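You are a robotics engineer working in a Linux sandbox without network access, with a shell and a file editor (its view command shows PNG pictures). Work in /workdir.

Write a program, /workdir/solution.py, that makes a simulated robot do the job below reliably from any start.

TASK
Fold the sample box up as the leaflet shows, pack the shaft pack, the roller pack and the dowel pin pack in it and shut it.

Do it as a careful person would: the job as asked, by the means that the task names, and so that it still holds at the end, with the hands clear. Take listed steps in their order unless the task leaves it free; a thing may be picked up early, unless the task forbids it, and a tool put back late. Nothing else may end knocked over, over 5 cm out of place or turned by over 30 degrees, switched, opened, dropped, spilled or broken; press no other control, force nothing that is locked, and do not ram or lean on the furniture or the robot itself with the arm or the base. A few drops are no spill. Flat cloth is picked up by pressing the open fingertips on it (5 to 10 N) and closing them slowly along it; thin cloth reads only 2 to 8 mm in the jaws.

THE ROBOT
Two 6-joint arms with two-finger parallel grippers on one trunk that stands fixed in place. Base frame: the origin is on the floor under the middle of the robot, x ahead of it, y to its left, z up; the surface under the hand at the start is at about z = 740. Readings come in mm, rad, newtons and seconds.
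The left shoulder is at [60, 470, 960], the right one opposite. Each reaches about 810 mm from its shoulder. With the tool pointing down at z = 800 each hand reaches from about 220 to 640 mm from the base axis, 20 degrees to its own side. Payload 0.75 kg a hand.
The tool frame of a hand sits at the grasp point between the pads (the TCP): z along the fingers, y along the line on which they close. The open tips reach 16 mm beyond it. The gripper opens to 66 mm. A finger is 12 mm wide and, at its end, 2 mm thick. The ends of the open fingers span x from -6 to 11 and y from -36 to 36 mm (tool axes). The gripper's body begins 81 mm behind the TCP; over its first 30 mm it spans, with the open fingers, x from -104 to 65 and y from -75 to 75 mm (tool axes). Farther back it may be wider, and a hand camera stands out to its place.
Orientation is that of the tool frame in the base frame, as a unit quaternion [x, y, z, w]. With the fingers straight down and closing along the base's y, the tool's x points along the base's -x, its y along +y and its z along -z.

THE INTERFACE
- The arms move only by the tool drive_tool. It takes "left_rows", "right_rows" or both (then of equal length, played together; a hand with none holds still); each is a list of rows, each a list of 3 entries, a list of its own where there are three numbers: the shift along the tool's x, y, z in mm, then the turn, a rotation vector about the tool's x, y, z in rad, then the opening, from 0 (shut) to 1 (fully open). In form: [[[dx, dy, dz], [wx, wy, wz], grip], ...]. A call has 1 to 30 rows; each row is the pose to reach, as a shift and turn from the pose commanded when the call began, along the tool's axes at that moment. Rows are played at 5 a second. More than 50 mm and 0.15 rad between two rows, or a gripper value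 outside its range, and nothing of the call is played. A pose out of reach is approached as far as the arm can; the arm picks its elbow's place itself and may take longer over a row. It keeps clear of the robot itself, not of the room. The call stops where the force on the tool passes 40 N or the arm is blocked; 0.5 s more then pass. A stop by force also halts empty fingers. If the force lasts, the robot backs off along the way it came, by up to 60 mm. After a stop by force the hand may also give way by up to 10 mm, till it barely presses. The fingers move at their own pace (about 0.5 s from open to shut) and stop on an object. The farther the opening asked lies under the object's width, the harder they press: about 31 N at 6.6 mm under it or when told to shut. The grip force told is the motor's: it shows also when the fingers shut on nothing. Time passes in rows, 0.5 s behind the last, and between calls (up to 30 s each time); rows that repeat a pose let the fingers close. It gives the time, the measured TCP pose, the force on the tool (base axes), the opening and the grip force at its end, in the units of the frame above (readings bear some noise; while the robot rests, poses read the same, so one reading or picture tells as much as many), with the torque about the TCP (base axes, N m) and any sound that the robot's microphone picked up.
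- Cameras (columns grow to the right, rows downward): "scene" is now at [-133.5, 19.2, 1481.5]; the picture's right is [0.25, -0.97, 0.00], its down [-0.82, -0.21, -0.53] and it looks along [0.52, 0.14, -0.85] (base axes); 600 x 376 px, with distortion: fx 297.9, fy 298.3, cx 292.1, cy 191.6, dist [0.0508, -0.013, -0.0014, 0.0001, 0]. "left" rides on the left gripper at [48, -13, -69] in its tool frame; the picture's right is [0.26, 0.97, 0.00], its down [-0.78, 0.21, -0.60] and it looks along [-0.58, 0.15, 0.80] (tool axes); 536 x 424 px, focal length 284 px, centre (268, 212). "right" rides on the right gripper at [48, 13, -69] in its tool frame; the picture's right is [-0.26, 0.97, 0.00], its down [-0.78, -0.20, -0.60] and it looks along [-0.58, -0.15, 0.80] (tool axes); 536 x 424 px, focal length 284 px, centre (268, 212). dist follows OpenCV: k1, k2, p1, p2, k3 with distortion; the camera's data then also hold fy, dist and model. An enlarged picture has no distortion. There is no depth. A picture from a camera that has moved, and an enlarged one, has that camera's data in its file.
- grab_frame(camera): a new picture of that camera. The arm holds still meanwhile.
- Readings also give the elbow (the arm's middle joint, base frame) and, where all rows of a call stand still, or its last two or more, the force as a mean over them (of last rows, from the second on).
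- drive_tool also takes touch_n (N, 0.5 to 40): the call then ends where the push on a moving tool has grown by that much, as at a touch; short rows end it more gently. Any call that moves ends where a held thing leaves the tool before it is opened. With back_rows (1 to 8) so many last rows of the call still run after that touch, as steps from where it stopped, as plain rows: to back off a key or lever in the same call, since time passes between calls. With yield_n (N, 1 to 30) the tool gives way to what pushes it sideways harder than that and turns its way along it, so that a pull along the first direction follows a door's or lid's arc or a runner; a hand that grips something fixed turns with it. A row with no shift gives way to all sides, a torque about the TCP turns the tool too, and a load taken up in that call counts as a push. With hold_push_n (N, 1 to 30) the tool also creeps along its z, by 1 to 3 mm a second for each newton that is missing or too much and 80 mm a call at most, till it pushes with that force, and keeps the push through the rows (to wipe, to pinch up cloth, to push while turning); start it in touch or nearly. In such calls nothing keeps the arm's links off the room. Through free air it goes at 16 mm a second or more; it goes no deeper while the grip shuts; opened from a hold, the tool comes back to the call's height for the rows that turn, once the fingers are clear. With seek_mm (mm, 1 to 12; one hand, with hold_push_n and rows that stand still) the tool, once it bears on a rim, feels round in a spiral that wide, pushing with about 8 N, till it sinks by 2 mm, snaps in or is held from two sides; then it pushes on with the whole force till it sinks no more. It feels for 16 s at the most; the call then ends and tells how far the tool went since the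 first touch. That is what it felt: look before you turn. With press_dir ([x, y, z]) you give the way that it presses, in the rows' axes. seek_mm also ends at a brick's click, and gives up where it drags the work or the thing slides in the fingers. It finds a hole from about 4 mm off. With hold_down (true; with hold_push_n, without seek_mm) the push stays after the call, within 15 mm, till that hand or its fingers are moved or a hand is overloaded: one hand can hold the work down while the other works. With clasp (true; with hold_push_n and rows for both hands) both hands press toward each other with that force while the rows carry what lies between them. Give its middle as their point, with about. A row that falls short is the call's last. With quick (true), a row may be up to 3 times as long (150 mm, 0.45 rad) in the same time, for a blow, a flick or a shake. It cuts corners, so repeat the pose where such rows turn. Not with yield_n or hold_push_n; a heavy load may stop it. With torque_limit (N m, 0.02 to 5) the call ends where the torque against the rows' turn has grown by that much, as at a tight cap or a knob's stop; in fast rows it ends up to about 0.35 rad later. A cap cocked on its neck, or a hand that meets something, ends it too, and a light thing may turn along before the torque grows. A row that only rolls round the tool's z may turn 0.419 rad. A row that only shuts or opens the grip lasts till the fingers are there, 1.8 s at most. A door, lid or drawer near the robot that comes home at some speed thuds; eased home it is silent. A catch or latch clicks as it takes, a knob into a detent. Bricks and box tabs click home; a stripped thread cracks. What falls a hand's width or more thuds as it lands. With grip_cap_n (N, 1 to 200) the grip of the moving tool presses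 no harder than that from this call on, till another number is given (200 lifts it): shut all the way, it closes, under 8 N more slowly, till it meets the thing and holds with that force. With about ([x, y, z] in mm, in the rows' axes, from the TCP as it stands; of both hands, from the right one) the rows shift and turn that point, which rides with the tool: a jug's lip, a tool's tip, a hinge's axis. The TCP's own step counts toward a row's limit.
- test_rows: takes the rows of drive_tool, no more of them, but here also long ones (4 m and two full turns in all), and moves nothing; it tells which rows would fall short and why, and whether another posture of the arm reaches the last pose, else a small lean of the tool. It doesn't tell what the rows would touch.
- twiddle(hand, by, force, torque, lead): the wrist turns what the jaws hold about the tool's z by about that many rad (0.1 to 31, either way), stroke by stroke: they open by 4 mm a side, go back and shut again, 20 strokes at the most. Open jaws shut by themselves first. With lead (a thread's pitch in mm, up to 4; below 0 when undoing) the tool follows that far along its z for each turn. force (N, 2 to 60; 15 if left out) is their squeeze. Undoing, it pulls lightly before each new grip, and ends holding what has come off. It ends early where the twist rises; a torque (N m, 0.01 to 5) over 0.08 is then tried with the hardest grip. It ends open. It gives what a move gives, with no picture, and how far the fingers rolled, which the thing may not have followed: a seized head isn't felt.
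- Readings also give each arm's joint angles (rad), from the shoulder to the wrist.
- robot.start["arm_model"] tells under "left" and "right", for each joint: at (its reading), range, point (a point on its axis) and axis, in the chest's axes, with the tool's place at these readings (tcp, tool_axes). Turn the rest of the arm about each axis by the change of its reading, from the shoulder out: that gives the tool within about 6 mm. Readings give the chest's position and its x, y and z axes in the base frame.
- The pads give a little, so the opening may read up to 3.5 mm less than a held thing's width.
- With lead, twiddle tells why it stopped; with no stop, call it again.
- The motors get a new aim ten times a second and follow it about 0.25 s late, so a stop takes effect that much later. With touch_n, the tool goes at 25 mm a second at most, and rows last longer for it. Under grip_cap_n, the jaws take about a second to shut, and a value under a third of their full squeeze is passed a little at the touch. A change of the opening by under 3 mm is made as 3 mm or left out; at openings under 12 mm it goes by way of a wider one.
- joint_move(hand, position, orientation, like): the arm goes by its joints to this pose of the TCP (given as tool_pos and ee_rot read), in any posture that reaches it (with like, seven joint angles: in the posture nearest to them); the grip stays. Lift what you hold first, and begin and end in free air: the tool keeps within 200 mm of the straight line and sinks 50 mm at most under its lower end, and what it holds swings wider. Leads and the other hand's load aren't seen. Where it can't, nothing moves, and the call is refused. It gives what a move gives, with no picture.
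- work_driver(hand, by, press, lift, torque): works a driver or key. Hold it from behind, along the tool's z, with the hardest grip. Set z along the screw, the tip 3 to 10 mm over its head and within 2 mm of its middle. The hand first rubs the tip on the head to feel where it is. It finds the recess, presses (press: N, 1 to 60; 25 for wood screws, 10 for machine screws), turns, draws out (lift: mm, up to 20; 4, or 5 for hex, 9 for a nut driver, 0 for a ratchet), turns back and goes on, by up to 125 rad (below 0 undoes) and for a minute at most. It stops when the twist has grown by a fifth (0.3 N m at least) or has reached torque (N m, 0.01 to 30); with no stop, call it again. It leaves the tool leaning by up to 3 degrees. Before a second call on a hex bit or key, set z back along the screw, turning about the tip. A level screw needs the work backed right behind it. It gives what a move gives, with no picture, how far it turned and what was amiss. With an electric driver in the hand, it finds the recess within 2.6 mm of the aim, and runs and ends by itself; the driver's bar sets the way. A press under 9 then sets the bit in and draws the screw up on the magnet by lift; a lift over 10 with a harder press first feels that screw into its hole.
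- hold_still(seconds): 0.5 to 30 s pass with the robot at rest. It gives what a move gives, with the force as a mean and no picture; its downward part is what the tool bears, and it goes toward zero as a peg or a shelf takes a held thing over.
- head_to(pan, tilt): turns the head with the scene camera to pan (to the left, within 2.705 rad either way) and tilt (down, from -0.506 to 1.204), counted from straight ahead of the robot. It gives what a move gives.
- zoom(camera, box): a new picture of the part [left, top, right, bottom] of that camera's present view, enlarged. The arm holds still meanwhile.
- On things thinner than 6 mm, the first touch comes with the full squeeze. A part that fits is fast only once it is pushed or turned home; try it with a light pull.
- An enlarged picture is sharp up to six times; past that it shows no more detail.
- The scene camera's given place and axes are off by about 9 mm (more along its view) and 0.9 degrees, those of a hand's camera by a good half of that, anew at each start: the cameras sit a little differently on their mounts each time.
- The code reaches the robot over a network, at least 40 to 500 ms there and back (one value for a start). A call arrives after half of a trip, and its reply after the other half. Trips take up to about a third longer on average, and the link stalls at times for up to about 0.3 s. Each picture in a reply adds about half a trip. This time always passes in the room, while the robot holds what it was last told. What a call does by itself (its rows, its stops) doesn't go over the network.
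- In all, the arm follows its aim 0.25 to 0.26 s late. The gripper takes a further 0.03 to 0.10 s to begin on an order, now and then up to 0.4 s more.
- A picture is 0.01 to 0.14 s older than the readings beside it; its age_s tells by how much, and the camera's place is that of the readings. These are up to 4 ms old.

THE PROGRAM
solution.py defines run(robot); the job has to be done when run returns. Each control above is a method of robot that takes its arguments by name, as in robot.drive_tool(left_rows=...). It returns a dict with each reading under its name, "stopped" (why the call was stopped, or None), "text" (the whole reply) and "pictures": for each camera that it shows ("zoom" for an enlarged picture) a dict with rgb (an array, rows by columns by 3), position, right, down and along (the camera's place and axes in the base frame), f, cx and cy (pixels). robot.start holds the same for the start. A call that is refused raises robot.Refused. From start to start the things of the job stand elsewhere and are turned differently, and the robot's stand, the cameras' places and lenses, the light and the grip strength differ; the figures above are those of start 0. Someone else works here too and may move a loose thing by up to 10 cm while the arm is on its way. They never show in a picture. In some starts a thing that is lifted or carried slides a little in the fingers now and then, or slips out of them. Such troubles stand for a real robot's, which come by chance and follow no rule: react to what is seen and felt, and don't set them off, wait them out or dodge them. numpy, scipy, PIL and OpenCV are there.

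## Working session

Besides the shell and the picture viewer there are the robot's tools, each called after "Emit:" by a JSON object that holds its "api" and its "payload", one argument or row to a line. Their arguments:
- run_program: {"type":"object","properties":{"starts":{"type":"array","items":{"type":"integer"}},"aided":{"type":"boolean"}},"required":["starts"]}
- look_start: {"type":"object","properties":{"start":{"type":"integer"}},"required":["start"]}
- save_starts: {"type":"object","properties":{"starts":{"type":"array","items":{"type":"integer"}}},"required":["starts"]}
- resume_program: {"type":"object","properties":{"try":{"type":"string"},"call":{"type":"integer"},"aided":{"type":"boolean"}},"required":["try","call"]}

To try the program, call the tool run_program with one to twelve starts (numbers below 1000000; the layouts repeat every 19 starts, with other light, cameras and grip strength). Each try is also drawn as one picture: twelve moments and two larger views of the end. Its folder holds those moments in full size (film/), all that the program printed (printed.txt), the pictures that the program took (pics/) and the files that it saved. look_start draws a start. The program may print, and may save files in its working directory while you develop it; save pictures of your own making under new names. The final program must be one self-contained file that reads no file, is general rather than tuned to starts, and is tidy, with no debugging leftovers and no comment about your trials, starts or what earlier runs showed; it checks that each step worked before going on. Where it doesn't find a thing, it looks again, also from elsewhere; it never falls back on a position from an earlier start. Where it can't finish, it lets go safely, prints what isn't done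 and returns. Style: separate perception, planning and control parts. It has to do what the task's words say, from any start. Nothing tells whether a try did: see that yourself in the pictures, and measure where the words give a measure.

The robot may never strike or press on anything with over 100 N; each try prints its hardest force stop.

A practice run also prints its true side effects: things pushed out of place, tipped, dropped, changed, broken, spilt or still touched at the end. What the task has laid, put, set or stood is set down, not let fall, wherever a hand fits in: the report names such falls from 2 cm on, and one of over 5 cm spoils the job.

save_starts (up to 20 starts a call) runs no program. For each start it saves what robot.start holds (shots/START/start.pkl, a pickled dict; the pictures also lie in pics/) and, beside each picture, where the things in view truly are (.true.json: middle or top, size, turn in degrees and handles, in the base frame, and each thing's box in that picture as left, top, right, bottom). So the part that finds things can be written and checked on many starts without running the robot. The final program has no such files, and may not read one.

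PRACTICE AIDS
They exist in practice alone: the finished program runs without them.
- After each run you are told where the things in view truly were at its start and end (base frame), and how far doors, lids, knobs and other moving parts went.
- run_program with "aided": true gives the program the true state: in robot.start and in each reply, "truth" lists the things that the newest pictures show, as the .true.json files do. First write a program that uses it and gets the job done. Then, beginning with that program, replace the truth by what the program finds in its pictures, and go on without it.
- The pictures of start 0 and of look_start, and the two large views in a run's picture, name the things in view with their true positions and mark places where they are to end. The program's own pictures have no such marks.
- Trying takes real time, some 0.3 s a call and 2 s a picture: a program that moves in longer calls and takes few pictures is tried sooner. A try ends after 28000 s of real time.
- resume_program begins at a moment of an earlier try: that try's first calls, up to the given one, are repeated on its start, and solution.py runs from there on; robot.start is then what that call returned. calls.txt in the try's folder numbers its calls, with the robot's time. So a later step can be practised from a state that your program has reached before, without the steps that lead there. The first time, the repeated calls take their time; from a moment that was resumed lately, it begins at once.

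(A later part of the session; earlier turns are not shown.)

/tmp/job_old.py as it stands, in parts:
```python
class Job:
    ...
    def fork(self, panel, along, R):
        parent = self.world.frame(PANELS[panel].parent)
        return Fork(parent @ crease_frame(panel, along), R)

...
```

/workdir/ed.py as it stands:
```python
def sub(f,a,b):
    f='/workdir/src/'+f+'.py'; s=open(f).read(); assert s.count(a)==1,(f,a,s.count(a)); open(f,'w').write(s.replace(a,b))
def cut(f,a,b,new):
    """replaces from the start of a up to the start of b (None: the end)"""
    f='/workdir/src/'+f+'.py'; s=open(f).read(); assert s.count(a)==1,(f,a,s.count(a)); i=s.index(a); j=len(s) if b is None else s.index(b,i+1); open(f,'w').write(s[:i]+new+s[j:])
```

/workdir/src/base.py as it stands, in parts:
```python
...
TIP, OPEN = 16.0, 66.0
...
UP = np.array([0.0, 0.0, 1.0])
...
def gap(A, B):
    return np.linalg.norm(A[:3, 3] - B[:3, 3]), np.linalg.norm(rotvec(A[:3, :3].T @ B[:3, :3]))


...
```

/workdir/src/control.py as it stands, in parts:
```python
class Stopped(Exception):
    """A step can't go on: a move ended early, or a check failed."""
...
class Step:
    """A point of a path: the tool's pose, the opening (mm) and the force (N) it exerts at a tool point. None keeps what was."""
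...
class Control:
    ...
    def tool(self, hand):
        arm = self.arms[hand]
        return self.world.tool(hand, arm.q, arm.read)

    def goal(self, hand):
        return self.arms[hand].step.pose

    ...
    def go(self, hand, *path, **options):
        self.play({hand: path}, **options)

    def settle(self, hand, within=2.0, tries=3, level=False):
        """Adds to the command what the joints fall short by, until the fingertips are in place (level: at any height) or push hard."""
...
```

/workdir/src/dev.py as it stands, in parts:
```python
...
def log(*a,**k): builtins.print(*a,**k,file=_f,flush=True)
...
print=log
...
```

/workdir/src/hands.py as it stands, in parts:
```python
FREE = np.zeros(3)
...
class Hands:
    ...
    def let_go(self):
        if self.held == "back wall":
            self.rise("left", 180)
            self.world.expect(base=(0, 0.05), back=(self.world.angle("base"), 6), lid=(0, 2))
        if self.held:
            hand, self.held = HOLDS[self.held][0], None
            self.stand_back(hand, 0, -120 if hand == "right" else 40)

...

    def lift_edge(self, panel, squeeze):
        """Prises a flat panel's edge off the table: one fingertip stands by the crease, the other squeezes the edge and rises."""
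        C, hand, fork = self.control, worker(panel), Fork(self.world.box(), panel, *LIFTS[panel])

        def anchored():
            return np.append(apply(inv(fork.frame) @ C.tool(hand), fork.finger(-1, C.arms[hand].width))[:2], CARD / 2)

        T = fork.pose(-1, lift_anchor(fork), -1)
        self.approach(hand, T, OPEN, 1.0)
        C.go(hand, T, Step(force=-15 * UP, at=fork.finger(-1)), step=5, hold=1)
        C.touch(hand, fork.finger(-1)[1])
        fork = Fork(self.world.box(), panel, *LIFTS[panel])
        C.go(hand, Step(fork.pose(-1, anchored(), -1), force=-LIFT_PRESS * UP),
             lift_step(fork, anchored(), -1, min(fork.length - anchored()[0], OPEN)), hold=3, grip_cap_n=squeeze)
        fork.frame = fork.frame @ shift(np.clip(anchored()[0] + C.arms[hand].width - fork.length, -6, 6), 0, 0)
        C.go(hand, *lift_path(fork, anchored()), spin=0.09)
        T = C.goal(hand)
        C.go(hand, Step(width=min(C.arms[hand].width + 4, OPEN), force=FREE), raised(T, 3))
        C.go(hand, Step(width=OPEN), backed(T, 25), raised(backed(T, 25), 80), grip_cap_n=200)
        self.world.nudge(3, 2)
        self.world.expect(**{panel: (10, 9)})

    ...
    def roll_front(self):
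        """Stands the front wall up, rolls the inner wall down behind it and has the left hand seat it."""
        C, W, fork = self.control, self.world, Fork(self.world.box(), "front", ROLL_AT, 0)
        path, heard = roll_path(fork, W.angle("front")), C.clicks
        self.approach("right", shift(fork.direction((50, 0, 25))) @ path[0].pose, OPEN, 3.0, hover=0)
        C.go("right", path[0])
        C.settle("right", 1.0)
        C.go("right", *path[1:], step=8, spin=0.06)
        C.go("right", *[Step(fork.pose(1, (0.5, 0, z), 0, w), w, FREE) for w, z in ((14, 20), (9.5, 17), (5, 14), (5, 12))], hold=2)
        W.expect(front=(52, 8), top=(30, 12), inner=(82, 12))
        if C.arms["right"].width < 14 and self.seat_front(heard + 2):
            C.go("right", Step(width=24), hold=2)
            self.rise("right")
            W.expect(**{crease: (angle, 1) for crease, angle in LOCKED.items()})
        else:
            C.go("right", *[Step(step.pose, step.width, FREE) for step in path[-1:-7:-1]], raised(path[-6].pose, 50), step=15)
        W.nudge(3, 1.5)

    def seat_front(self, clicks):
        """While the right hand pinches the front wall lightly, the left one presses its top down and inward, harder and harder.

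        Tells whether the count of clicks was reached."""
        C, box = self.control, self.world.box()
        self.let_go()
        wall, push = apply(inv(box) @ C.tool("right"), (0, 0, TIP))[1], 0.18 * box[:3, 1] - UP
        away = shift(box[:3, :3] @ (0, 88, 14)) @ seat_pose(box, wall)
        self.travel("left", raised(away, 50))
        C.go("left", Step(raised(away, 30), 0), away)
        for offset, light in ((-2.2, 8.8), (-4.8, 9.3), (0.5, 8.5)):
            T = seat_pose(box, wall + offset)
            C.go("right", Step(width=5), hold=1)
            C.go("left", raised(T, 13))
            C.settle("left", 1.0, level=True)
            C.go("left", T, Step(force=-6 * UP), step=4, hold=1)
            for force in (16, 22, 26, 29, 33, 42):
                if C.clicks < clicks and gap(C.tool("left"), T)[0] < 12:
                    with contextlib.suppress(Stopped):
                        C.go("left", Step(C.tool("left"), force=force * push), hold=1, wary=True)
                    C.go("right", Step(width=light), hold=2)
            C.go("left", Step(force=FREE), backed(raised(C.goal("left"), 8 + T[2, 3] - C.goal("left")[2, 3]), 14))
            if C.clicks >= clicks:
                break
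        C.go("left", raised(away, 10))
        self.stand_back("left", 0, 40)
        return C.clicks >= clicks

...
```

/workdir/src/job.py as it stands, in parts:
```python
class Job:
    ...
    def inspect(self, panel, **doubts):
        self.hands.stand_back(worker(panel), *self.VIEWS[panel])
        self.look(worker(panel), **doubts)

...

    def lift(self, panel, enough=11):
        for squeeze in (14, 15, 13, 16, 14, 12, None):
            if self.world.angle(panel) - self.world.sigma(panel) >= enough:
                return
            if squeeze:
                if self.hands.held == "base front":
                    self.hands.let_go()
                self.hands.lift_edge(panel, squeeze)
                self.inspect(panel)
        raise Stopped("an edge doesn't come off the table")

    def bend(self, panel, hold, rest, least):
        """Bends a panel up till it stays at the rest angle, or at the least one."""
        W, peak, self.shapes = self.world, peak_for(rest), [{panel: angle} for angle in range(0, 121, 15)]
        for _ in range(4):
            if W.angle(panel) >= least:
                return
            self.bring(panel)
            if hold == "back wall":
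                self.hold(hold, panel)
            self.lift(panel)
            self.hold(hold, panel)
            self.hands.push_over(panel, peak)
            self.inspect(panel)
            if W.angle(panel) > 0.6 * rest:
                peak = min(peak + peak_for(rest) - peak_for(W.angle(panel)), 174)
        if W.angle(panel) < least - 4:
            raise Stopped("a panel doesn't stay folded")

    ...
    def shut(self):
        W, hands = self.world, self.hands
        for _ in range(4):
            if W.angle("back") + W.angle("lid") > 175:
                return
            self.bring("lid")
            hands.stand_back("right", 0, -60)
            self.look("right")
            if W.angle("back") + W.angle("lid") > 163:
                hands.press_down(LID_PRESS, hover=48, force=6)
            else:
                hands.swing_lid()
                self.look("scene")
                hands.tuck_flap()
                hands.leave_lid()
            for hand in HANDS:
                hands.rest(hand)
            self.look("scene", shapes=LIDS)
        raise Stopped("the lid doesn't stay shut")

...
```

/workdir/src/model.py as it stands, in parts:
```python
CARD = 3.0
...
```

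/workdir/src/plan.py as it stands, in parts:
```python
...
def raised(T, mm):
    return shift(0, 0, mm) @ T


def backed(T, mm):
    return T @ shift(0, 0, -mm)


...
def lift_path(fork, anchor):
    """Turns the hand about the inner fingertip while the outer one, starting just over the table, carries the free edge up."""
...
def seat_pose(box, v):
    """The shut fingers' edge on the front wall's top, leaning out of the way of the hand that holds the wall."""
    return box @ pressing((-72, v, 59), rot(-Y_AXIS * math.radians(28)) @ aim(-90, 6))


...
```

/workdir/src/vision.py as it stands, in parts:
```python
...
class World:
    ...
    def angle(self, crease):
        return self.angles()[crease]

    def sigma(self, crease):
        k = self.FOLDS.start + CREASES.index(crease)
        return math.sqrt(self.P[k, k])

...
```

View /workdir/m.png

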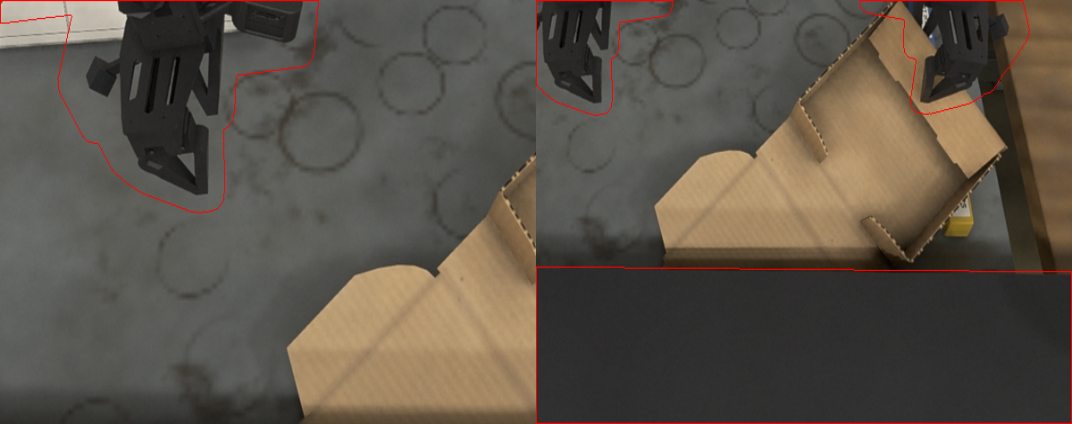

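```bash
cd /workdir && cat > seat.py <<'E'
import glob,re,sys
for f in sorted(glob.glob(f'/workdir/runs/{sys.argv[1]}*/log.txt')):
    t=open(f).read()
    for m in re.finditer(r'> seat_front.*?-> (True|False)',t,re.S):
        out=[]
        for l in t[:m.start()].splitlines()[-1:]+m[0].splitlines():
            k=re.search(r' ([lr]) tip=\[\s*(\S+)\s+(\S+)\s+(\S+?)\s*\].* f=\[.*?(\S+?)\s*\] w=([\d.]+) F=(\d+) g=([\d.]+)',l)
            if k and k[1]=='r': out.append(f"R{float(k[3]):.0f},{float(k[4]):.0f} w{k[6]} g{float(k[8]):.0f}")
            elif k and float(k[4])<65: out.append(f"L{float(k[3]):.0f},{k[4]} f{-float(k[5]):.0f}")
            elif 'EXTRA' in l: out.append('CLICK' if 'click' in l else 'LEFT' if 'left the' in l else 'STOP')
        print(f[14:-8],m[1][0],' | '.join(out[:int(sys.argv[2]) if len(sys.argv)>2 else 30]))
E
python3 seat.py 061
```

```text
061_start32 T R-77,28 w10.5 g26 | R-78,27 w8.2 g17 | L-79,61.4 f6 | L-79,61. f16 | R-82,10 w8.8 g16 | CLICK | L-77,59.2 f22 | R-82,10 w8.8 g17
061_start38 T R-76,25 w11.5 g20 | R-78,24 w8.5 g11 | L-80,61.4 f6 | L-79,61.2 f16 | R-82,11 w9.8 g4 | L-78,59.6 f22 | R-82,11 w9.4 g3 | CLICK | L-78,62. f-9 | R-81,11 w9.4 g3
061_start39 T R-78,25 w9.5 g15 | R-78,24 w8.4 g16 | L-79,62. f8 | L-79,61.7 f16 | R-78,24 w9.7 g1 | LEFT | LEFT | L-77,60.4 f23 | L-77,60.4 f23 | L-77,60.4 f23 | R-78,24 w8.4 g28 | L-77,60.2 f27 | R-78,24 w8.4 g28 | STOP | L-77,62.4 f-9 | R-78,24 w8.4 g28 | STOP | L-76,60.9 f-7 | R-78,24 w8.4 g28 | STOP | L-76,60.9 f-6 | R-78,24 w8.4 g28 | R-78,24 w8.6 g17 | L-84,61.2 f6 | L-82,60.9 f15 | CLICK | R-78,24 w9.7 g1
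061_start40 T R-78,25 w8.7 g19 | R-78,25 w8.3 g17 | L-79,61.8 f8 | L-79,61.7 f16 | R-80,10 w9.8 g0 | L-78,60.2 f22 | R-80,10 w9.4 g2 | CLICK | L-78,59.6 f27 | R-80,10 w9.4 g3
061_start41 T R-78,25 w8.5 g15 | R-78,24 w8.3 g15 | L-79,59.6 f6 | L-79,59.5 f14 | R-80,11 w9.9 g1 | L-78,57.7 f21 | CLICK | R-80,11 w9.7 g1
061_start42 T R-78,25 w8.5 g17 | R-78,25 w8.2 g16 | L-78,60.6 f6 | L-78,60.3 f15 | R-77,25 w12.5 g0 | LEFT | L-77,59.4 f22 | L-77,59.4 f22 | R-77,25 w8.2 g31 | L-76,59.3 f25 | R-77,25 w8.2 g31 | L-76,59.2 f29 | R-77,25 w8.2 g31 | STOP | L-77,61.7 f-6 | R-77,26 w8.2 g30 | STOP | L-76,60.6 f-6 | R-78,25 w8.2 g31 | R-78,25 w8.5 g16 | L-79,64.9 f-4 | L-82,60.2 f6 | L-81,60.1 f16 | CLICK | R-79,23 w9.8 g2
061_start44 T R-77,26 w9.0 g15 | R-78,25 w8.6 g14 | L-80,59.4 f7 | L-80,59.3 f17 | R-78,25 w9.4 g2 | L-78,57.7 f21 | CLICK | R-77,25 w9.4 g2
061_start45 T R-76,26 w12.2 g12 | R-78,24 w8.5 g10 | L-79,60.2 f6 | L-79,59.7 f15 | R-80,14 w9.3 g2 | CLICK | L-76,58.3 f23 | R-80,13 w9.3 g3
```

```bash
cd /workdir && python3 - <<'E'
from ed import *
cut('hands','        for offset, light in ((-2.2, 8.8)','            if C.clicks >= clicks:\n                break','''        for offset, pinch in ((-2.6, 3), (-4.8, 2), (0.0, 4)):
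            T = seat_pose(box, wall + offset)
            C.go("right", Step(width=0), hold=1, grip_cap_n=14)
            C.go("left", raised(T, 13))
            C.settle("left", 1.0, level=True)
            C.go("left", T, Step(force=-6 * UP), step=4, hold=1)
            C.go("left", Step(C.tool("left"), force=16 * push), hold=1)
            C.go("right", raised(C.tool("right"), -3), Step(width=13), hold=1)
            C.go("right", Step(width=0), hold=4, grip_cap_n=pinch)
            for force in (22, 26, 29, 33, 42):
                if C.clicks < clicks and gap(C.tool("left"), T)[0] < 12:
                    with contextlib.suppress(Strained):
                        C.go("left", Step(C.tool("left"), force=force * push), hold=3, wary=True)
            C.go("left", Step(force=FREE), backed(raised(C.goal("left"), 8 + T[2, 3] - C.goal("left")[2, 3]), 14))
''')
sub('hands','''Step(width=24), hold=2)''','''Step(width=OPEN), hold=3, grip_cap_n=200)''')
sub('hands','''raised(path[-6].pose, 50), step=15)''','''raised(path[-6].pose, 50), step=15, grip_cap_n=200)''')
E
cat > lifts.py <<'E'
import glob,re,sys
for f in sorted(sum([glob.glob(f'/workdir/runs/{a}*/log.txt') for a in sys.argv[2:]],[])):
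    t=open(f).read()
    for m in re.finditer(r'> lift_edge (\w+) (\d+).*?\n  #\d+ t=.*?\n',t,re.S):
        if not re.match(sys.argv[1],m[1]): continue
        L=[re.search(r'tip=\[(.*?)\] d=\[(.*?)\] f=\[(.*?)\] w=(\S+) F=(\d+) g=(\S+)',l) for l in m[0].splitlines() if 'lift_edge:' in l]
        a=re.search(m[1]+r'=(-?\d+)\S*?(?:/(-?\d+))?\s',m[0].splitlines()[-1]+' ')
        s,e=L[-4],L[-3]; z=lambda k,i:' '.join(k[i].split())
        print(f[14:-8].replace('_start','/'),m[1],m[2],f"[{z(s,1)}] w{s[4]} g{s[6]} -> d[{z(e,2)}] f[{z(e,3)}] w{e[4]} g{e[6]} =",a and (a[2] or a[1]),'STOP' if 'EXTRA' in m[0] else '')
E
python3 lifts.py 'sideR' 061; sed -n 66,96p src/plan.py
```

```text
061/32 sideR 14 [117.5 34.2 2.1] w61.5 g12.4 -> d[-8. -0.7 -4.9] f[3.2 -3.2 -25.5] w44.2 g0.1 = 12 
061/32 sideR 15 [104.2 34.6 16.2] w43.5 g0.1 -> d[-5.7 -0.1 -5.] f[-4.7 0.1 -18.9] w43.5 g0.1 = 11 STOP
061/32 sideR 13 [115.9 35.3 2.2] w61.2 g12.9 -> d[-7.2 0.6 -2.5] f[4.7 -4. -31.5] w49.0 g13.0 = 21 
061/38 sideR 14 [114.4 35.6 2.1] w60.6 g12.5 -> d[-7.4 -0.1 -4.2] f[-1.8 -1.7 -23.4] w45.6 g0.1 = 14 
061/38 sideR 15 [115.5 35. 2.3] w57.0 g11.4 -> d[-5.4 -0. -1.6] f[-4.2 0. -24.5] w47.7 g12.7 = 20 
061/39 sideR 14 [115.1 34.8 2.2] w59.1 g12.7 -> d[-8.5 0.1 -4.9] f[0.1 -2.3 -24.8] w42.1 g0.0 = -2 
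061/39 sideR 15 [113. 35.2 2.5] w58.3 g13.7 -> d[-7.8 0.2 -4.9] f[-0. -2.3 -24.6] w42.4 g0.1 = -1 
061/39 sideR 13 [116.3 35. 2.3] w59.1 g11.3 -> d[-7.6 0. -4.4] f[2.7 -4.1 -27.5] w43.7 g0.0 = None 
061/39 sideR 16 [116.6 33.4 2.5] w59.9 g16.8 -> d[-7.7 0.5 -5.] f[0.9 -2.8 -25.9] w41.3 g0.1 = -0 
061/39 sideR 14 [116.2 34.4 2.] w61.0 g13.4 -> d[-7.9 -0.4 -4.5] f[-1.3 -1.4 -24.1] w44.8 g0.0 = 3 
061/39 sideR 12 [116.5 34. 2.4] w58.9 g10.5 -> d[-4.4 1.1 -2.] f[-4.8 0.2 -23.] w50.0 g10.7 = 14 
061/40 sideR 14 [117.4 36.1 2.1] w62.7 g12.4 -> d[-8.4 -0.7 -4.6] f[-2.8 -0.1 -21.] w45.8 g0.0 = 1 
061/40 sideR 15 [116.7 36. 2.] w63.1 g12.4 -> d[-7.6 -1. -4.3] f[-4.4 1.4 -18.8] w45.6 g0.0 = 1 
061/40 sideR 13 [116.9 35.6 2.1] w62.0 g11.8 -> d[-7.9 -1.1 -4.2] f[-1.2 -1.5 -22.9] w44.6 g0.0 = -2 
061/40 sideR 16 [104.4 39. 17.2] w43.9 g0.0 -> d[-5. 0.9 -4.7] f[-0.4 -3.9 -18.8] w43.9 g0.0 = 0 STOP
061/40 sideR 14 [116.7 36. 2.6] w61.8 g12.3 -> d[-7. -1.1 -3.4] f[-3.1 0.1 -21.7] w45.1 g0.1 = 10 
061/40 sideR 12 [116.7 35.4 2.2] w60.7 g9.7 -> d[-3.2 -1.1 0.2] f[-3.3 -0.4 -28.] w55.0 g8.8 = 22 
061/41 sideR 14 [117.7 34.4 2.8] w61.2 g12.2 -> d[-7.1 0.3 -4.7] f[-1. -1. -25.] w43.9 g0.1 = 13 
061/42 sideR 14 [114. 34.2 2.5] w59.2 g12.4 -> d[-7.8 0.2 -4.8] f[-0.2 -2. -25.6] w40.5 g0.0 = 11 
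061/42 sideR 15 [114.9 35. 2.7] w55.0 g13.2 -> d[-4.1 0.2 -1.8] f[-3.9 -0.2 -23.6] w48.5 g15.1 = 19 
061/44 sideR 14 [117.7 35.9 2.6] w64.4 g13.4 -> d[-8.5 0.7 -4.6] f[-2.7 -1.1 -20.8] w46.4 g0.0 = 2 
061/44 sideR 15 [113.4 37.6 2.5] w56.2 g14.5 -> d[-5.5 1.6 -1.7] f[-4.6 0.3 -21.7] w49.1 g13.4 = 14 
061/45 sideR 14 [117.6 35.9 2.1] w63.0 g12.1 -> d[-10.4 -0.7 -5.3] f[-0.6 -1.8 -23.5] w43.2 g0.0 = -2 
061/45 sideR 15 [117.2 34.8 2.5] w60.9 g13.5 -> d[-8.6 -0.1 -5.5] f[-2.4 -0.6 -23.1] w41.2 g0.0 = 4 
061/45 sideR 13 [116. 34.8 2.4] w58.7 g10.7 -> d[-4.9 0.7 -1.9] f[-2.2 -1.9 -23.6] w49.8 g11.9 = 14 
LIFTS = {"sideR": (35, -90, 0), "sideL": (35, -90, 0), "inner": (0, 0, 0), "flap": (0, 0, 0), "wingR": (235, -90, 6), "wingL": (235, -90, 6)}
PUSHES = {"sideR": (55, -90, 18), "sideL": (55, -90, 18), "flap": (0, 0, 0), "wingR": (230, -90, 12), "wingL": (230, -90, 12)}
LIFT_PRESS, LIFT_PUSH, ROLL_AT = 26.0, 5.0, 30.0


def worker(panel):
    """The right hand works at the front of the box, the left one everywhere else."""
    return "right" if panel in ("front", "inner", "earFL", "earFR") else "left"


def lift_anchor(fork):
    """Where the inner fingertip stands. By the inner wall it pins the narrow wall top, so that only the wall's own crease gives."""
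    return np.array([-2.5 if fork.panel == "inner" else max(fork.length + 3.5 - OPEN, -15), 0, CARD / 2])


def lift_step(fork, anchor, tilt, width):
    """The hand presses on the inner fingertip and inward, so that this one doesn't slide when the outer one squeezes the edge."""
    return Step(fork.pose(-1, anchor, tilt, width), width - 14, fork.direction((-LIFT_PUSH, 0, -LIFT_PRESS)), fork.finger(-1, width))


def lift_path(fork, anchor):
    """Turns the hand about the inner fingertip while the outer one, starting just over the table, carries the free edge up."""
    path = []
    spans = np.array([under(fork.length, a) for a in np.arange(-5, 130, 0.25)]) - anchor * (1, 0, 1)
    dip = math.degrees(2.9 / (anchor[0] - fork.length))
    for tilt in (dip, *np.linspace(dip, 36, 6)):
        width = spans[np.argmin(np.abs(spans @ spoke(tilt + 90) + 2))] @ spoke(tilt)
        path.append(lift_step(fork, anchor + UP * 2 * spoke(tilt)[2], tilt, width))
    return path
```

```bash
cd /workdir && python3 lifts.py '.' 057 058 059 060 061 > /tmp/l.txt; python3 - <<'E'
import re,collections
S=collections.defaultdict(list); prev={}
for l in open('/tmp/l.txt'):
    p=l.split(); key=(p[0],p[1]); r=l.split('=')[1].split()[0]; r=0 if r=='None' else int(r)
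    g=float(re.findall(r'g([\d.]+)',l)[-1])
    if prev.get(key,0)<5: S[p[1],p[2]].append(f"{r}{'' if g>3 else 'x'}")
    prev[key]=r
for k in sorted(S): print(k,*S[k])
E
grep "061/44 wingL\|060/24 wingR" /tmp/l.txt
```

```text
Traceback (most recent call last):
  File "/workdir/lifts.py", line 9, in <module>
    print(f[14:-8].replace('_start','/'),m[1],m[2],f"[{z(s,1)}] w{s[4]} g{s[6]} -> d[{z(e,2)}] f[{z(e,3)}] w{e[4]} g{e[6]} =",a and (a[2] or a[1]),'STOP' if 'EXTRA' in m[0] else '')
                                                       ~^^^^^
  File "/workdir/lifts.py", line 8, in <lambda>
    s,e=L[-4],L[-3]; z=lambda k,i:' '.join(k[i].split())
                                           ~^^^
TypeError: 'NoneType' object is not subscriptable
```

```bash
cd /workdir && python3 lifts.py '.' 060 061 > /tmp/l.txt; cat > liftstat.py <<'E'
import re,collections
S=collections.defaultdict(list); prev={}
for l in open('/tmp/l.txt'):
    p=l.split(); key=(p[0],p[1]); r=l.split('=')[1].split()[0]; r=0 if r=='None' else int(r)
    g=float(re.findall(r' g([\d.]+)',l)[-1])
    if prev.get(key,0)<5: S[p[1],p[2]].append(f"{r}{'' if g>3 else 'x'}")
    prev[key]=r
for k in sorted(S): print(k,*S[k])
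E
python3 liftstat.py; grep "061/44 wingL\|060/24 wingR\|060/24 sideR" /tmp/l.txt; grep " sideL 14" /tmp/l.txt | head -6
```

```text
('flap', '14') 18 20 19 20 18 19 19 19 18 17 19 20 18 18 19
('inner', '14') 13 14 14 14 14 13 13 15 13 12 14 14 13 14 14 13
('sideL', '14') 18 14x 14 17 16 14 11x 14x 17x 15x 16x 18 16 13x 3x 7x
('sideL', '15') 15
('sideR', '12') 16 14
('sideR', '13') -2x 15 0x -2x 14
('sideR', '14') -2x 3x 13x 13x 15x 13x 13x 17 -1x 12x 14x -2x 3x 1x 10x 13x 11x 2x -2x
('sideR', '15') -1x 4x -1x 1x 14 4x
('sideR', '16') -2x 0x 0x
('wingL', '12') 0x
('wingL', '13') 0x 19
('wingL', '14') 20x 20 20 21 21 22 22 23 18 21 20 18 0x 0x 2x 19
('wingL', '15') 0x 0x
('wingL', '16') 0x
('wingR', '13') -2x
('wingR', '14') -2x 12x 20 20 20x 21x 20x 18x 19x 11x -1x 20 15x 20 16x
('wingR', '15') -2x 9x
('wingR', '16') -1x
060/24 sideR 14 [118. 34.6 2.7] w62.3 g12.5 -> d[-8.7 -1.8 -4.1] f[-1.1 -1. -23.] w44.5 g0.1 = -2 
060/24 sideR 15 [116.9 35.5 2.5] w62.6 g12.9 -> d[-7.3 -2. -4.2] f[-2.3 -0.5 -19.4] w44.5 g0.1 = -1 
060/24 sideR 13 [117.6 34.8 2.4] w61.6 g11.6 -> d[-7.5 -1.9 -4.5] f[-2.7 0. -19.6] w43.6 g0.1 = -2 
060/24 sideR 16 [117.3 35.5 2.7] w62.3 g13.1 -> d[-7.8 -1.9 -4.] f[-0.3 -1.5 -24.1] w45.0 g0.2 = -2 
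060/24 sideR 14 [117.3 35. 2.7] w61.6 g13.1 -> d[-8.8 -2.1 -4.5] f[-1.7 -0.3 -21.6] w42.7 g0.1 = 3 
060/24 sideR 12 [117.1 35.1 2.7] w61.0 g9.4 -> d[-3.3 -0.8 -0.2] f[-4. -0.1 -23.2] w56.2 g7.0 = 16 
060/24 wingR 14 [106.8 230.7 2.7] w59.0 g12.8 -> d[-7.1 -1.8 -4.4] f[-3.2 0.1 -20.8] w39.1 g0.1 = -2 
060/24 wingR 15 [106. 230.5 2.6] w59.4 g13.4 -> d[-5.8 -1.9 -3.4] f[-3.9 0.2 -20.4] w41.0 g0.0 = -2 
060/24 wingR 13 [107.1 230.6 2.8] w57.2 g11.5 -> d[-6.4 -2. -3.8] f[-2.4 -0.9 -21.4] w38.2 g0.0 = -2 
060/24 wingR 16 [105.7 228.7 2.7] w59.4 g16.4 -> d[-6.1 -1.8 -3.7] f[-3.2 -0.3 -20.5] w39.8 g0.0 = -1 
060/24 wingR 14 [106.4 229.5 2.8] w58.3 g12.1 -> d[-5.5 -1.3 -3.] f[-2.2 -0.9 -25.] w41.8 g0.1 = 12 
060/24 wingR 12 [104.4 229.8 2.8] w61.0 g10.1 -> d[-0.4 -2. 0.7] f[-5.4 0.5 -23.8] w53.5 g10.2 = 30 
061/44 wingL 14 [-106.7 230.2 3.3] w57.7 g12.2 -> d[4.8 1.4 -5.1] f[-0.9 6. -15.4] w38.2 g0.1 = None 
061/44 wingL 15 [-106.7 229.7 3.2] w58.9 g12.9 -> d[5.4 1.6 -5.2] f[-0.4 5.2 -17.6] w38.2 g0.1 = None 
061/44 wingL 13 [-106.9 230.7 3.3] w58.9 g13.1 -> d[5.1 1.2 -4.6] f[0.1 4.7 -18.7] w40.2 g0.0 = None 
061/44 wingL 16 [-107.2 230.6 3.5] w56.9 g16.0 -> d[3.8 1.3 -4.4] f[-0.4 5.5 -16.9] w39.8 g0.1 = None 
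061/44 wingL 14 [-106.2 230.9 3.4] w58.9 g13.2 -> d[4.6 1. -4.2] f[-0.1 4.9 -19.5] w41.3 g0.1 = None 
061/44 wingL 12 [-106.9 230.5 3.3] w58.5 g10.5 -> d[5.1 1.2 -4.4] f[-0.9 5.8 -18.] w41.0 g0.0 = None 
061/44 wingL 14 [-106.3 230.6 3.2] w58.1 g12.6 -> d[5.1 1.2 -4.8] f[-0.4 5.4 -17.4] w39.0 g0.0 = 2 
061/44 wingL 15 [-107.4 230.4 3.3] w57.3 g13.3 -> d[3.4 1.3 -4.2] f[0.4 4.2 -20.] w40.6 g0.0 = None 
061/44 wingL 13 [-106.2 230.9 3.3] w59.3 g13.2 -> d[-2.7 1.3 -1.2] f[3.8 1.2 -25.5] w49.5 g8.7 = 19 
060/24 sideL 14 [-119. 33.5 4.2] w63.4 g12.4 -> d[-0.9 2.2 0.4] f[4.6 0.4 -28.] w56.2 g10.2 = 18 
060/27 sideL 14 [-120.1 37.4 1.9] w58.5 g12.8 -> d[-1.4 0.4 -3.4] f[2.5 1.8 -20.3] w46.0 g0.1 = 14 
060/28 sideL 14 [-119.5 37.9 2.3] w61.6 g12.6 -> d[-2.1 2. -1.7] f[3. 1.4 -22.] w52.8 g8.1 = 14 
060/31 sideL 14 [-119. 35.6 2.4] w62.7 g11.3 -> d[0.1 3.6 -0.8] f[4. 0.2 -26.6] w55.6 g10.6 = 17 
060/32 sideL 14 [-119.1 36.3 2.7] w60.9 g12.8 -> d[-2. 2.6 -1.6] f[5.2 -1.3 -29.5] w51.3 g10.6 = 16 
060/35 sideL 14 [-119.1 37.7 2.1] w59.0 g12.6 -> d[-3.5 1. -1.7] f[4.5 -0. -22.9] w50.2 g11.7 = 14 
```

```bash
cd /workdir && ./lg 61 39 'lift_edge sideR 14' 13 | grep -v "^>" | cut -c1-120; ./lg 61 44 'lift_edge wingL 14' 8 | grep -v "^>"| cut -c1-150; n=$(grep -m1 "lift_edge sideR" runs/061_start39/log.txt | sed 's/.*#\([0-9]*\).*/\1/'); ./seg 61 39 $((n+3)) $((n+10));  grep "checkpoint park\|checkpoint raise_back" runs/061_start{39,40,44}/log.txt runs/060_start24/log.txt; cat exp_seat.py | head -30
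```

```text
 #167 t=257 lift left s=0.89 n=121 z=11 [413.2 159.5 0.3] err=[-3.8 -2.5 -0.7]
 #179 t=278 lift left s=0.89 n=121 z=13 [403.8 159.6 0.6] err=[-3.2 -3.4 -0.4]
 #190 t=297 lift left s=0.89 n=121 z=9 [396.2 159.9 0.7] err=[-2.8 -3.1 -0.3] 
 #202 t=318 lift left s=0.88 n=123 z=9 [388.3 159.9 1. ] err=[-1.7 -3.1 0. ]
 #211 t=336 lift left s=0.89 n=123 z=6 [382. 159.3 1.3] err=[-1. -3.7 -0.7]
 #223 t=357 lift left s=0.89 n=120 z=20 [369.4 160.1 1.4] err=[-0.6 -3.9 -0.6]
 #410 t=664 lift left s=0.95 n=59 z=2 [413.7 -87.1 3.8] err=[ -0.3 -13.1 -1.2] base=25~4 F/74 back=0/24 flap=19 wingR=92
 #423 t=683 lift left s=0.94 n=58 z=1 [414.1 -87.4 3.8] err=[ 0.1 -13.4 -1.2] base=25~4 F/74 back=0/24 flap=19 wingR=92
 #436 t=703 lift left s=0.95 n=58 z=2 [413.6 -87. 3.8] err=[ -0.4 -13. -1.2] base=25~4 F/74 back=0/24 flap=19 wingR=92
 #446 t=720 lift left s=0.94 n=63 z=1 [413.3 -87.1 3.7] err=[ -0.7 -13.1 -1.3] base=25~4 F/74 back=0/24 flap=19 wingR=92
 .159 1742 l tip=[118.6 37.6 12.6] d=[-1.4 2.6 -1.8] f=[-0.2 0.1 1.8] w=65.9 F=15 g=0.1
 .160 1742 l tip=[120.1 35.3 13.7] d=[0.1 0.3 -0.7] f=[-0.5 0.2 2.3] w=65.9 F=17 g=0.1
 .161 1743 l tip=[120. 34.9 2.5] d=[0. -0.1 0.1] f=[-3.9 2.4 -9.7] w=65.1 F=19 g=0.0
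 .162 1746 l tip=[115.1 34.8 2.2] d=[-3.4 0.1 -0.2] f=[-4.4 -0.1 -24.2] w=59.1 F=25 g=12.7
 .163 1749 l tip=[100.1 34.9 16.] d=[-8.5 0.1 -4.9] f=[0.1 -2.3 -24.8] w=42.1 F=21 g=0.0
 .164 1751 l tip=[106.7 35.4 22.2] d=[-2. 0.5 -1.7] f=[-1.1 0.9 3.] w=45.9 F=8 g=0.0
 .165 1752 l tip=[93.6 33.6 119.2] d=[-0.4 -1.3 -2.] f=[2.7 -1.4 -1.4] w=65.9 F=6 g=0.2
runs/061_start39/log.txt:== checkpoint park_packs call 96 t=143.9
runs/061_start39/log.txt:== checkpoint raise_back call 448 t=773.1
runs/061_start40/log.txt:== checkpoint park_packs call 109 t=173.0
runs/061_start40/log.txt:== checkpoint raise_back call 389 t=724.7
runs/061_start44/log.txt:== checkpoint park_packs call 96 t=130.1
runs/061_start44/log.txt:== checkpoint raise_back call 349 t=566.8
runs/060_start24/log.txt:== checkpoint park_packs call 96 t=123.3
runs/060_start24/log.txt:== checkpoint raise_back call 446 t=672.2
def seat_front(self, clicks):
    C, box = self.control, self.world.box()
    spy=C.robot
    def peek(tag):
        spy.grab_frame(camera='scene'); a=spy.angles(); b=spy.fresh.get('sample box',{})
        log('  peek',tag,[a.get(k) for k in ('front','top','inner','sideL','sideR','earFL','earFR')],b.get('centre'),C.clicks)
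    peek('rolled')
    C.go("right", Step(width=7.5), hold=2)
    self.let_go()
    wall = apply(inv(box) @ C.tool("right"), (0, 0, TIP))[1]
    away = shift(box[:3, :3] @ (0, 88, 14)) @ seat_pose(box, wall)
    self.travel("left", raised(away, 50))
    C.go("left", Step(raised(away, 30), 0), away)
    peek('7.5')
    T = seat_pose(box, wall -1.8)
    C.go("left", raised(T, 10))
    C.settle("left", 1.0, level=True)
    checkpoint(JOB,'hover')
    press_exp(self,T,peek)
    raise RuntimeError('done')
def press_exp(self,T,peek):
    C, box = self.control, self.world.box()
    C.go("right", Step(width=0), hold=3, grip_cap_n=6); peek('cap6')
    C.go("left", T, Step(force=-6 * UP), step=4, hold=1); peek('land')
    for force in (12,17,22,27,30):
        C.go("left",Step(C.tool("left"),force=force*(0.2*box[:3,1]-UP)),hold=2); peek(force)
        if C.clicks: return
    C.go("right", Step(width=0), hold=3, grip_cap_n=4); peek('cap4')
    C.go("right", Step(width=0), hold=3, grip_cap_n=2); peek('cap2')
def run(robot):
```

```bash
cd /workdir && python3 - <<'E'
from ed import *
sub('plan','''def lift_path(fork, anchor):
    """Turns the hand about the inner fingertip while the outer one, starting just over the table, carries the free edge up."""''','''def lift_path(fork, anchor, depth=CARD):
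    """Turns the hand about the inner fingertip while the outer one, starting this much lower, carries the free edge up."""''')
sub('plan','dip = math.degrees(2.9 / (anchor[0] - fork.length))','dip = math.degrees(depth / (anchor[0] - fork.length))')
sub('hands','def lift_edge(self, panel, squeeze):','def lift_edge(self, panel, squeeze, depth):')
sub('hands','lift_path(fork, anchored()), spin=0.09','lift_path(fork, anchored(), depth), spin=0.09')
cut('job','    def lift(self, panel, enough=11):','    def bend(','''    def lift(self, panel, enough=11):
        """Gets an edge off the table. Too hard a squeeze slides the blank and too light a one slips, so the grip is varied."""
        W, squeeze = self.world, 12 if panel.endswith("R") else 14
        for more, depth in ((0, 2.9), (-1, 2.9), (0, 4.4), (-2, 2.9), (1, 4.4), (2, 2.9)):
            if W.angle(panel) - W.sigma(panel) < enough:
                if self.hands.held == "base front":
                    self.hands.let_go()
                self.hands.lift_edge(panel, squeeze + more, depth)
                self.inspect(panel)
        if W.angle(panel) - W.sigma(panel) < enough:
            raise Stopped("an edge doesn't come off the table")

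''')
sub('job','''            if W.angle("back") + W.angle("lid") > 175:
                return
''','''            if W.angle("back") + W.angle("lid") > 175:
                return
''')
E
n=$(grep -m1 "lift_edge wingL" runs/061_start44/log.txt | sed 's/.*#\([0-9]*\).*/\1/'); ./seg 61 44 $((n+3)) $((n+10)); ./seg 61 44 655 681; ./seg 61 45 530 551 | tail -12
```

```text
 .400 1742 l tip=[-112.4 231.7 19.9] d=[-2.1 2.7 4.8] f=[2.9 -3.8 -8.] w=65.5 F=4 g=0.1
 .401 1742 l tip=[-112.6 233.3 16.5] d=[-2.3 4.2 1.4] f=[1.1 -1.3 -3.6] w=65.5 F=5 g=0.0
 .402 1742 l tip=[-109.8 231.4 14.6] d=[0.5 2.4 -0.4] f=[0.6 -1. -0.7] w=65.5 F=8 g=0.1
 .403 1742 l tip=[-108.8 228.8 15.] d=[1.6 -0.2 -0.1] f=[1.5 -2.8 -4.2] w=65.5 F=9 g=0.0
 .404 1743 l tip=[-111. 229.7 3.4] d=[-0.7 0.6 0.3] f=[0.4 -0.6 -15.8] w=65.9 F=17 g=0.7
 .405 1746 l tip=[-106.7 230.2 3.3] d=[0.8 0.5 0.2] f=[2.7 2.9 -20.9] w=57.7 F=24 g=12.2
 .406 1749 l tip=[-94.4 231.2 15.4] d=[4.8 1.4 -5.1] f=[-0.9 6. -15.4] w=38.2 F=20 g=0.1
 .407 1751 l tip=[-100.7 230.7 23.1] d=[-1.5 0.9 -0.4] f=[-0.2 0.4 1.7] w=42.1 F=7 g=0.2
 .655 1867 r tip=[0. -78.2 65.1] d=[0. -0.7 -1.9] f=[-0.3 -0. 0.8] w=0.0 F=10 g=19.2
 .656 1868 r tip=[0.1 -78.3 57.1] d=[0.1 -0.8 0.1] f=[-0.7 -0.5 -27.] w=0.0 F=34 g=19.5
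 .657 1869 r tip=[-0.2 -78. 105.5] d=[-0.2 -0.5 0.5] f=[1.5 1. -2.2] w=0.0 F=5 g=19.6
 .658 1870 r tip=[0.3 -78.3 106.4] d=[0.3 -0.8 1.4] f=[2.4 1.7 -3.7] w=65.5 F=6 g=0.0
== checkpoint pack call 658 t=1030.4
 #660 t=1032 2245 right s=0.89 n=107 z=2 [413.4 -87.3 3.7] err=[-1.6 -6.3 -1.3] front=90 top=79/75 inner=101/104 back=25 flap=60 wingR=92 wingL=88/90
> swing_lid #660 t=1032
 .662 1933 l tip=[-1.6 317.7 21.4] d=[-1.6 1.2 -0.6] f=[1.9 -1.7 -0.5] w=0.0 F=6 g=20.0
 .664 1934 l tip=[-1.9 70.5 77.] d=[-1.9 -2.3 3.6] f=[-0.4 -1.6 -0.5] w=65.9 F=12 g=0.0
 .665 1935 l tip=[-0.4 57.5 68.] d=[-0.4 -1.3 3.5] f=[0.7 -2.9 -2.9] w=65.9 F=10 g=0.1
 #666 t=1047 2250 scene s=0.88 n=110 z=1 [414.3 -89.4 4.] err=[-0.7 -5.4 -1.] front=90 top=79/75 inner=101 back=88/90 lid=57/53 flap=60/63 wingR=92 wi
> tuck_flap #666 t=1047
 .668 1944 r tip=[-1.9 -50.2 121.] d=[-1.9 -1.1 0.4] f=[-1.5 -1.2 4.2] w=65.5 F=5 g=0.0
 .669 1945 r tip=[-2.8 -52. 116.9] d=[-2.8 -3. -3.7] f=[-0.6 -0.5 2.] w=65.5 F=9 g=0.4
 .670 1945 r tip=[-1.1 -49.1 118.8] d=[-1.1 -0. -1.8] f=[-1. -0.8 2.9] w=65.5 F=9 g=0.0
 .671 1945 r tip=[0.3 -47.4 119.8] d=[0.3 1.6 -0.8] f=[-2.7 -2.3 3.] w=65.5 F=7 g=0.9
 .672 1946 r tip=[0.5 -48.9 69.2] d=[0.5 -3.4 1.3] f=[1. 2.7 -2.2] w=33.1 F=12 g=3.7
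 .673 1947 r tip=[-1.6 -59.3 70.7] d=[-1.6 3.1 2.8] f=[1.6 0.9 -4.2] w=65.9 F=3 g=0.7
 .674 1948 r tip=[-0.8 -61.1 60.6] d=[-0.8 2.2 1.7] f=[1.7 1.2 -3.8] w=65.9 F=5 g=0.6
 .675 1951 r tip=[-2.2 -62.9 47.8] d=[-2.2 0.6 -0.2] f=[-1. -1.1 -0.5] w=65.5 F=5 g=0.5
 .676 1952 r tip=[-3.6 -64.5 43.3] d=[-3.6 -1. -4.7] f=[-1.9 -1.9 -2.8] w=65.9 F=8 g=1.0
> leave_lid #676 t=1064
 .677 1958 l tip=[1.4 103. 188.8] d=[1.6 1. 0.4] f=[0.8 -1.7 -1.] w=65.9 F=5 g=0.1
 .678 1959 r tip=[0.9 -63.6 151.3] d=[0.9 -0.1 1.4] f=[-0.2 -0.2 -0.8] w=65.5 F=6 g=0.1
 #681 t=1072 2255 scene s=0.89 n=94 z=1 [414.4 -89.3 4.1] err=[-0.6 -5.3 -0.9] front=90 top=79 inner=101 back=89~7 lid=91~7 flap=88~3 wingR=92 wingL=8
== checkpoint shut call 681 t=1072.2
END 1072.2 [415.0, -84.0, 741.0] 5.0 0
 .541 1945 r tip=[-0.2 -49.7 120.] d=[-0.2 -0.7 -0.6] f=[-0.5 -0.4 0.4] w=65.6 F=6 g=0.0
 .542 1946 r tip=[0.9 -47.9 68.9] d=[0.9 -2.4 1.] f=[0.4 2.1 -1.2] w=34.1 F=12 g=3.0
 .543 1947 r tip=[-0.9 -60.1 70.1] d=[-0.9 2.3 2.2] f=[-0.5 -1.2 -1.1] w=66.0 F=3 g=0.0
 .544 1948 r tip=[-1.3 -62.9 60.2] d=[-1.3 0.3 1.2] f=[-0.4 -0.6 -0.6] w=66.0 F=4 g=0.1
 .545 1951 r tip=[-2.1 -64.3 47.9] d=[-2.1 -0.8 -0.1] f=[2. 2.1 -3.7] w=66.0 F=4 g=0.0
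 .546 1952 r tip=[-3.6 -67.6 43.] d=[-3.6 -4.1 -5.] f=[0.3 0.7 -4.7] w=66.0 F=7 g=0.1
> leave_lid #546 t=942
 .547 1958 l tip=[-1.2 104.3 188.1] d=[-0.8 1.7 -0.3] f=[1.9 -2.6 -1.] w=65.6 F=6 g=0.0
 .548 1959 r tip=[1. -64.7 149.9] d=[1. -1.2 -0.1] f=[0.6 1. -0.9] w=66.0 F=4 g=0.1
 #551 t=950 2255 scene s=0.89 n=98 z=2 [396.6 -79. -0.6] err=[-2.4 -1. 0.4] front=90 top=79 inner=101 back=89~7 lid=91~7 flap=88~3 wingR=90 wingL=93
== checkpoint shut call 551 t=950.2
END 950.2 [399.0, -78.0, 741.0] -1.0 0
```

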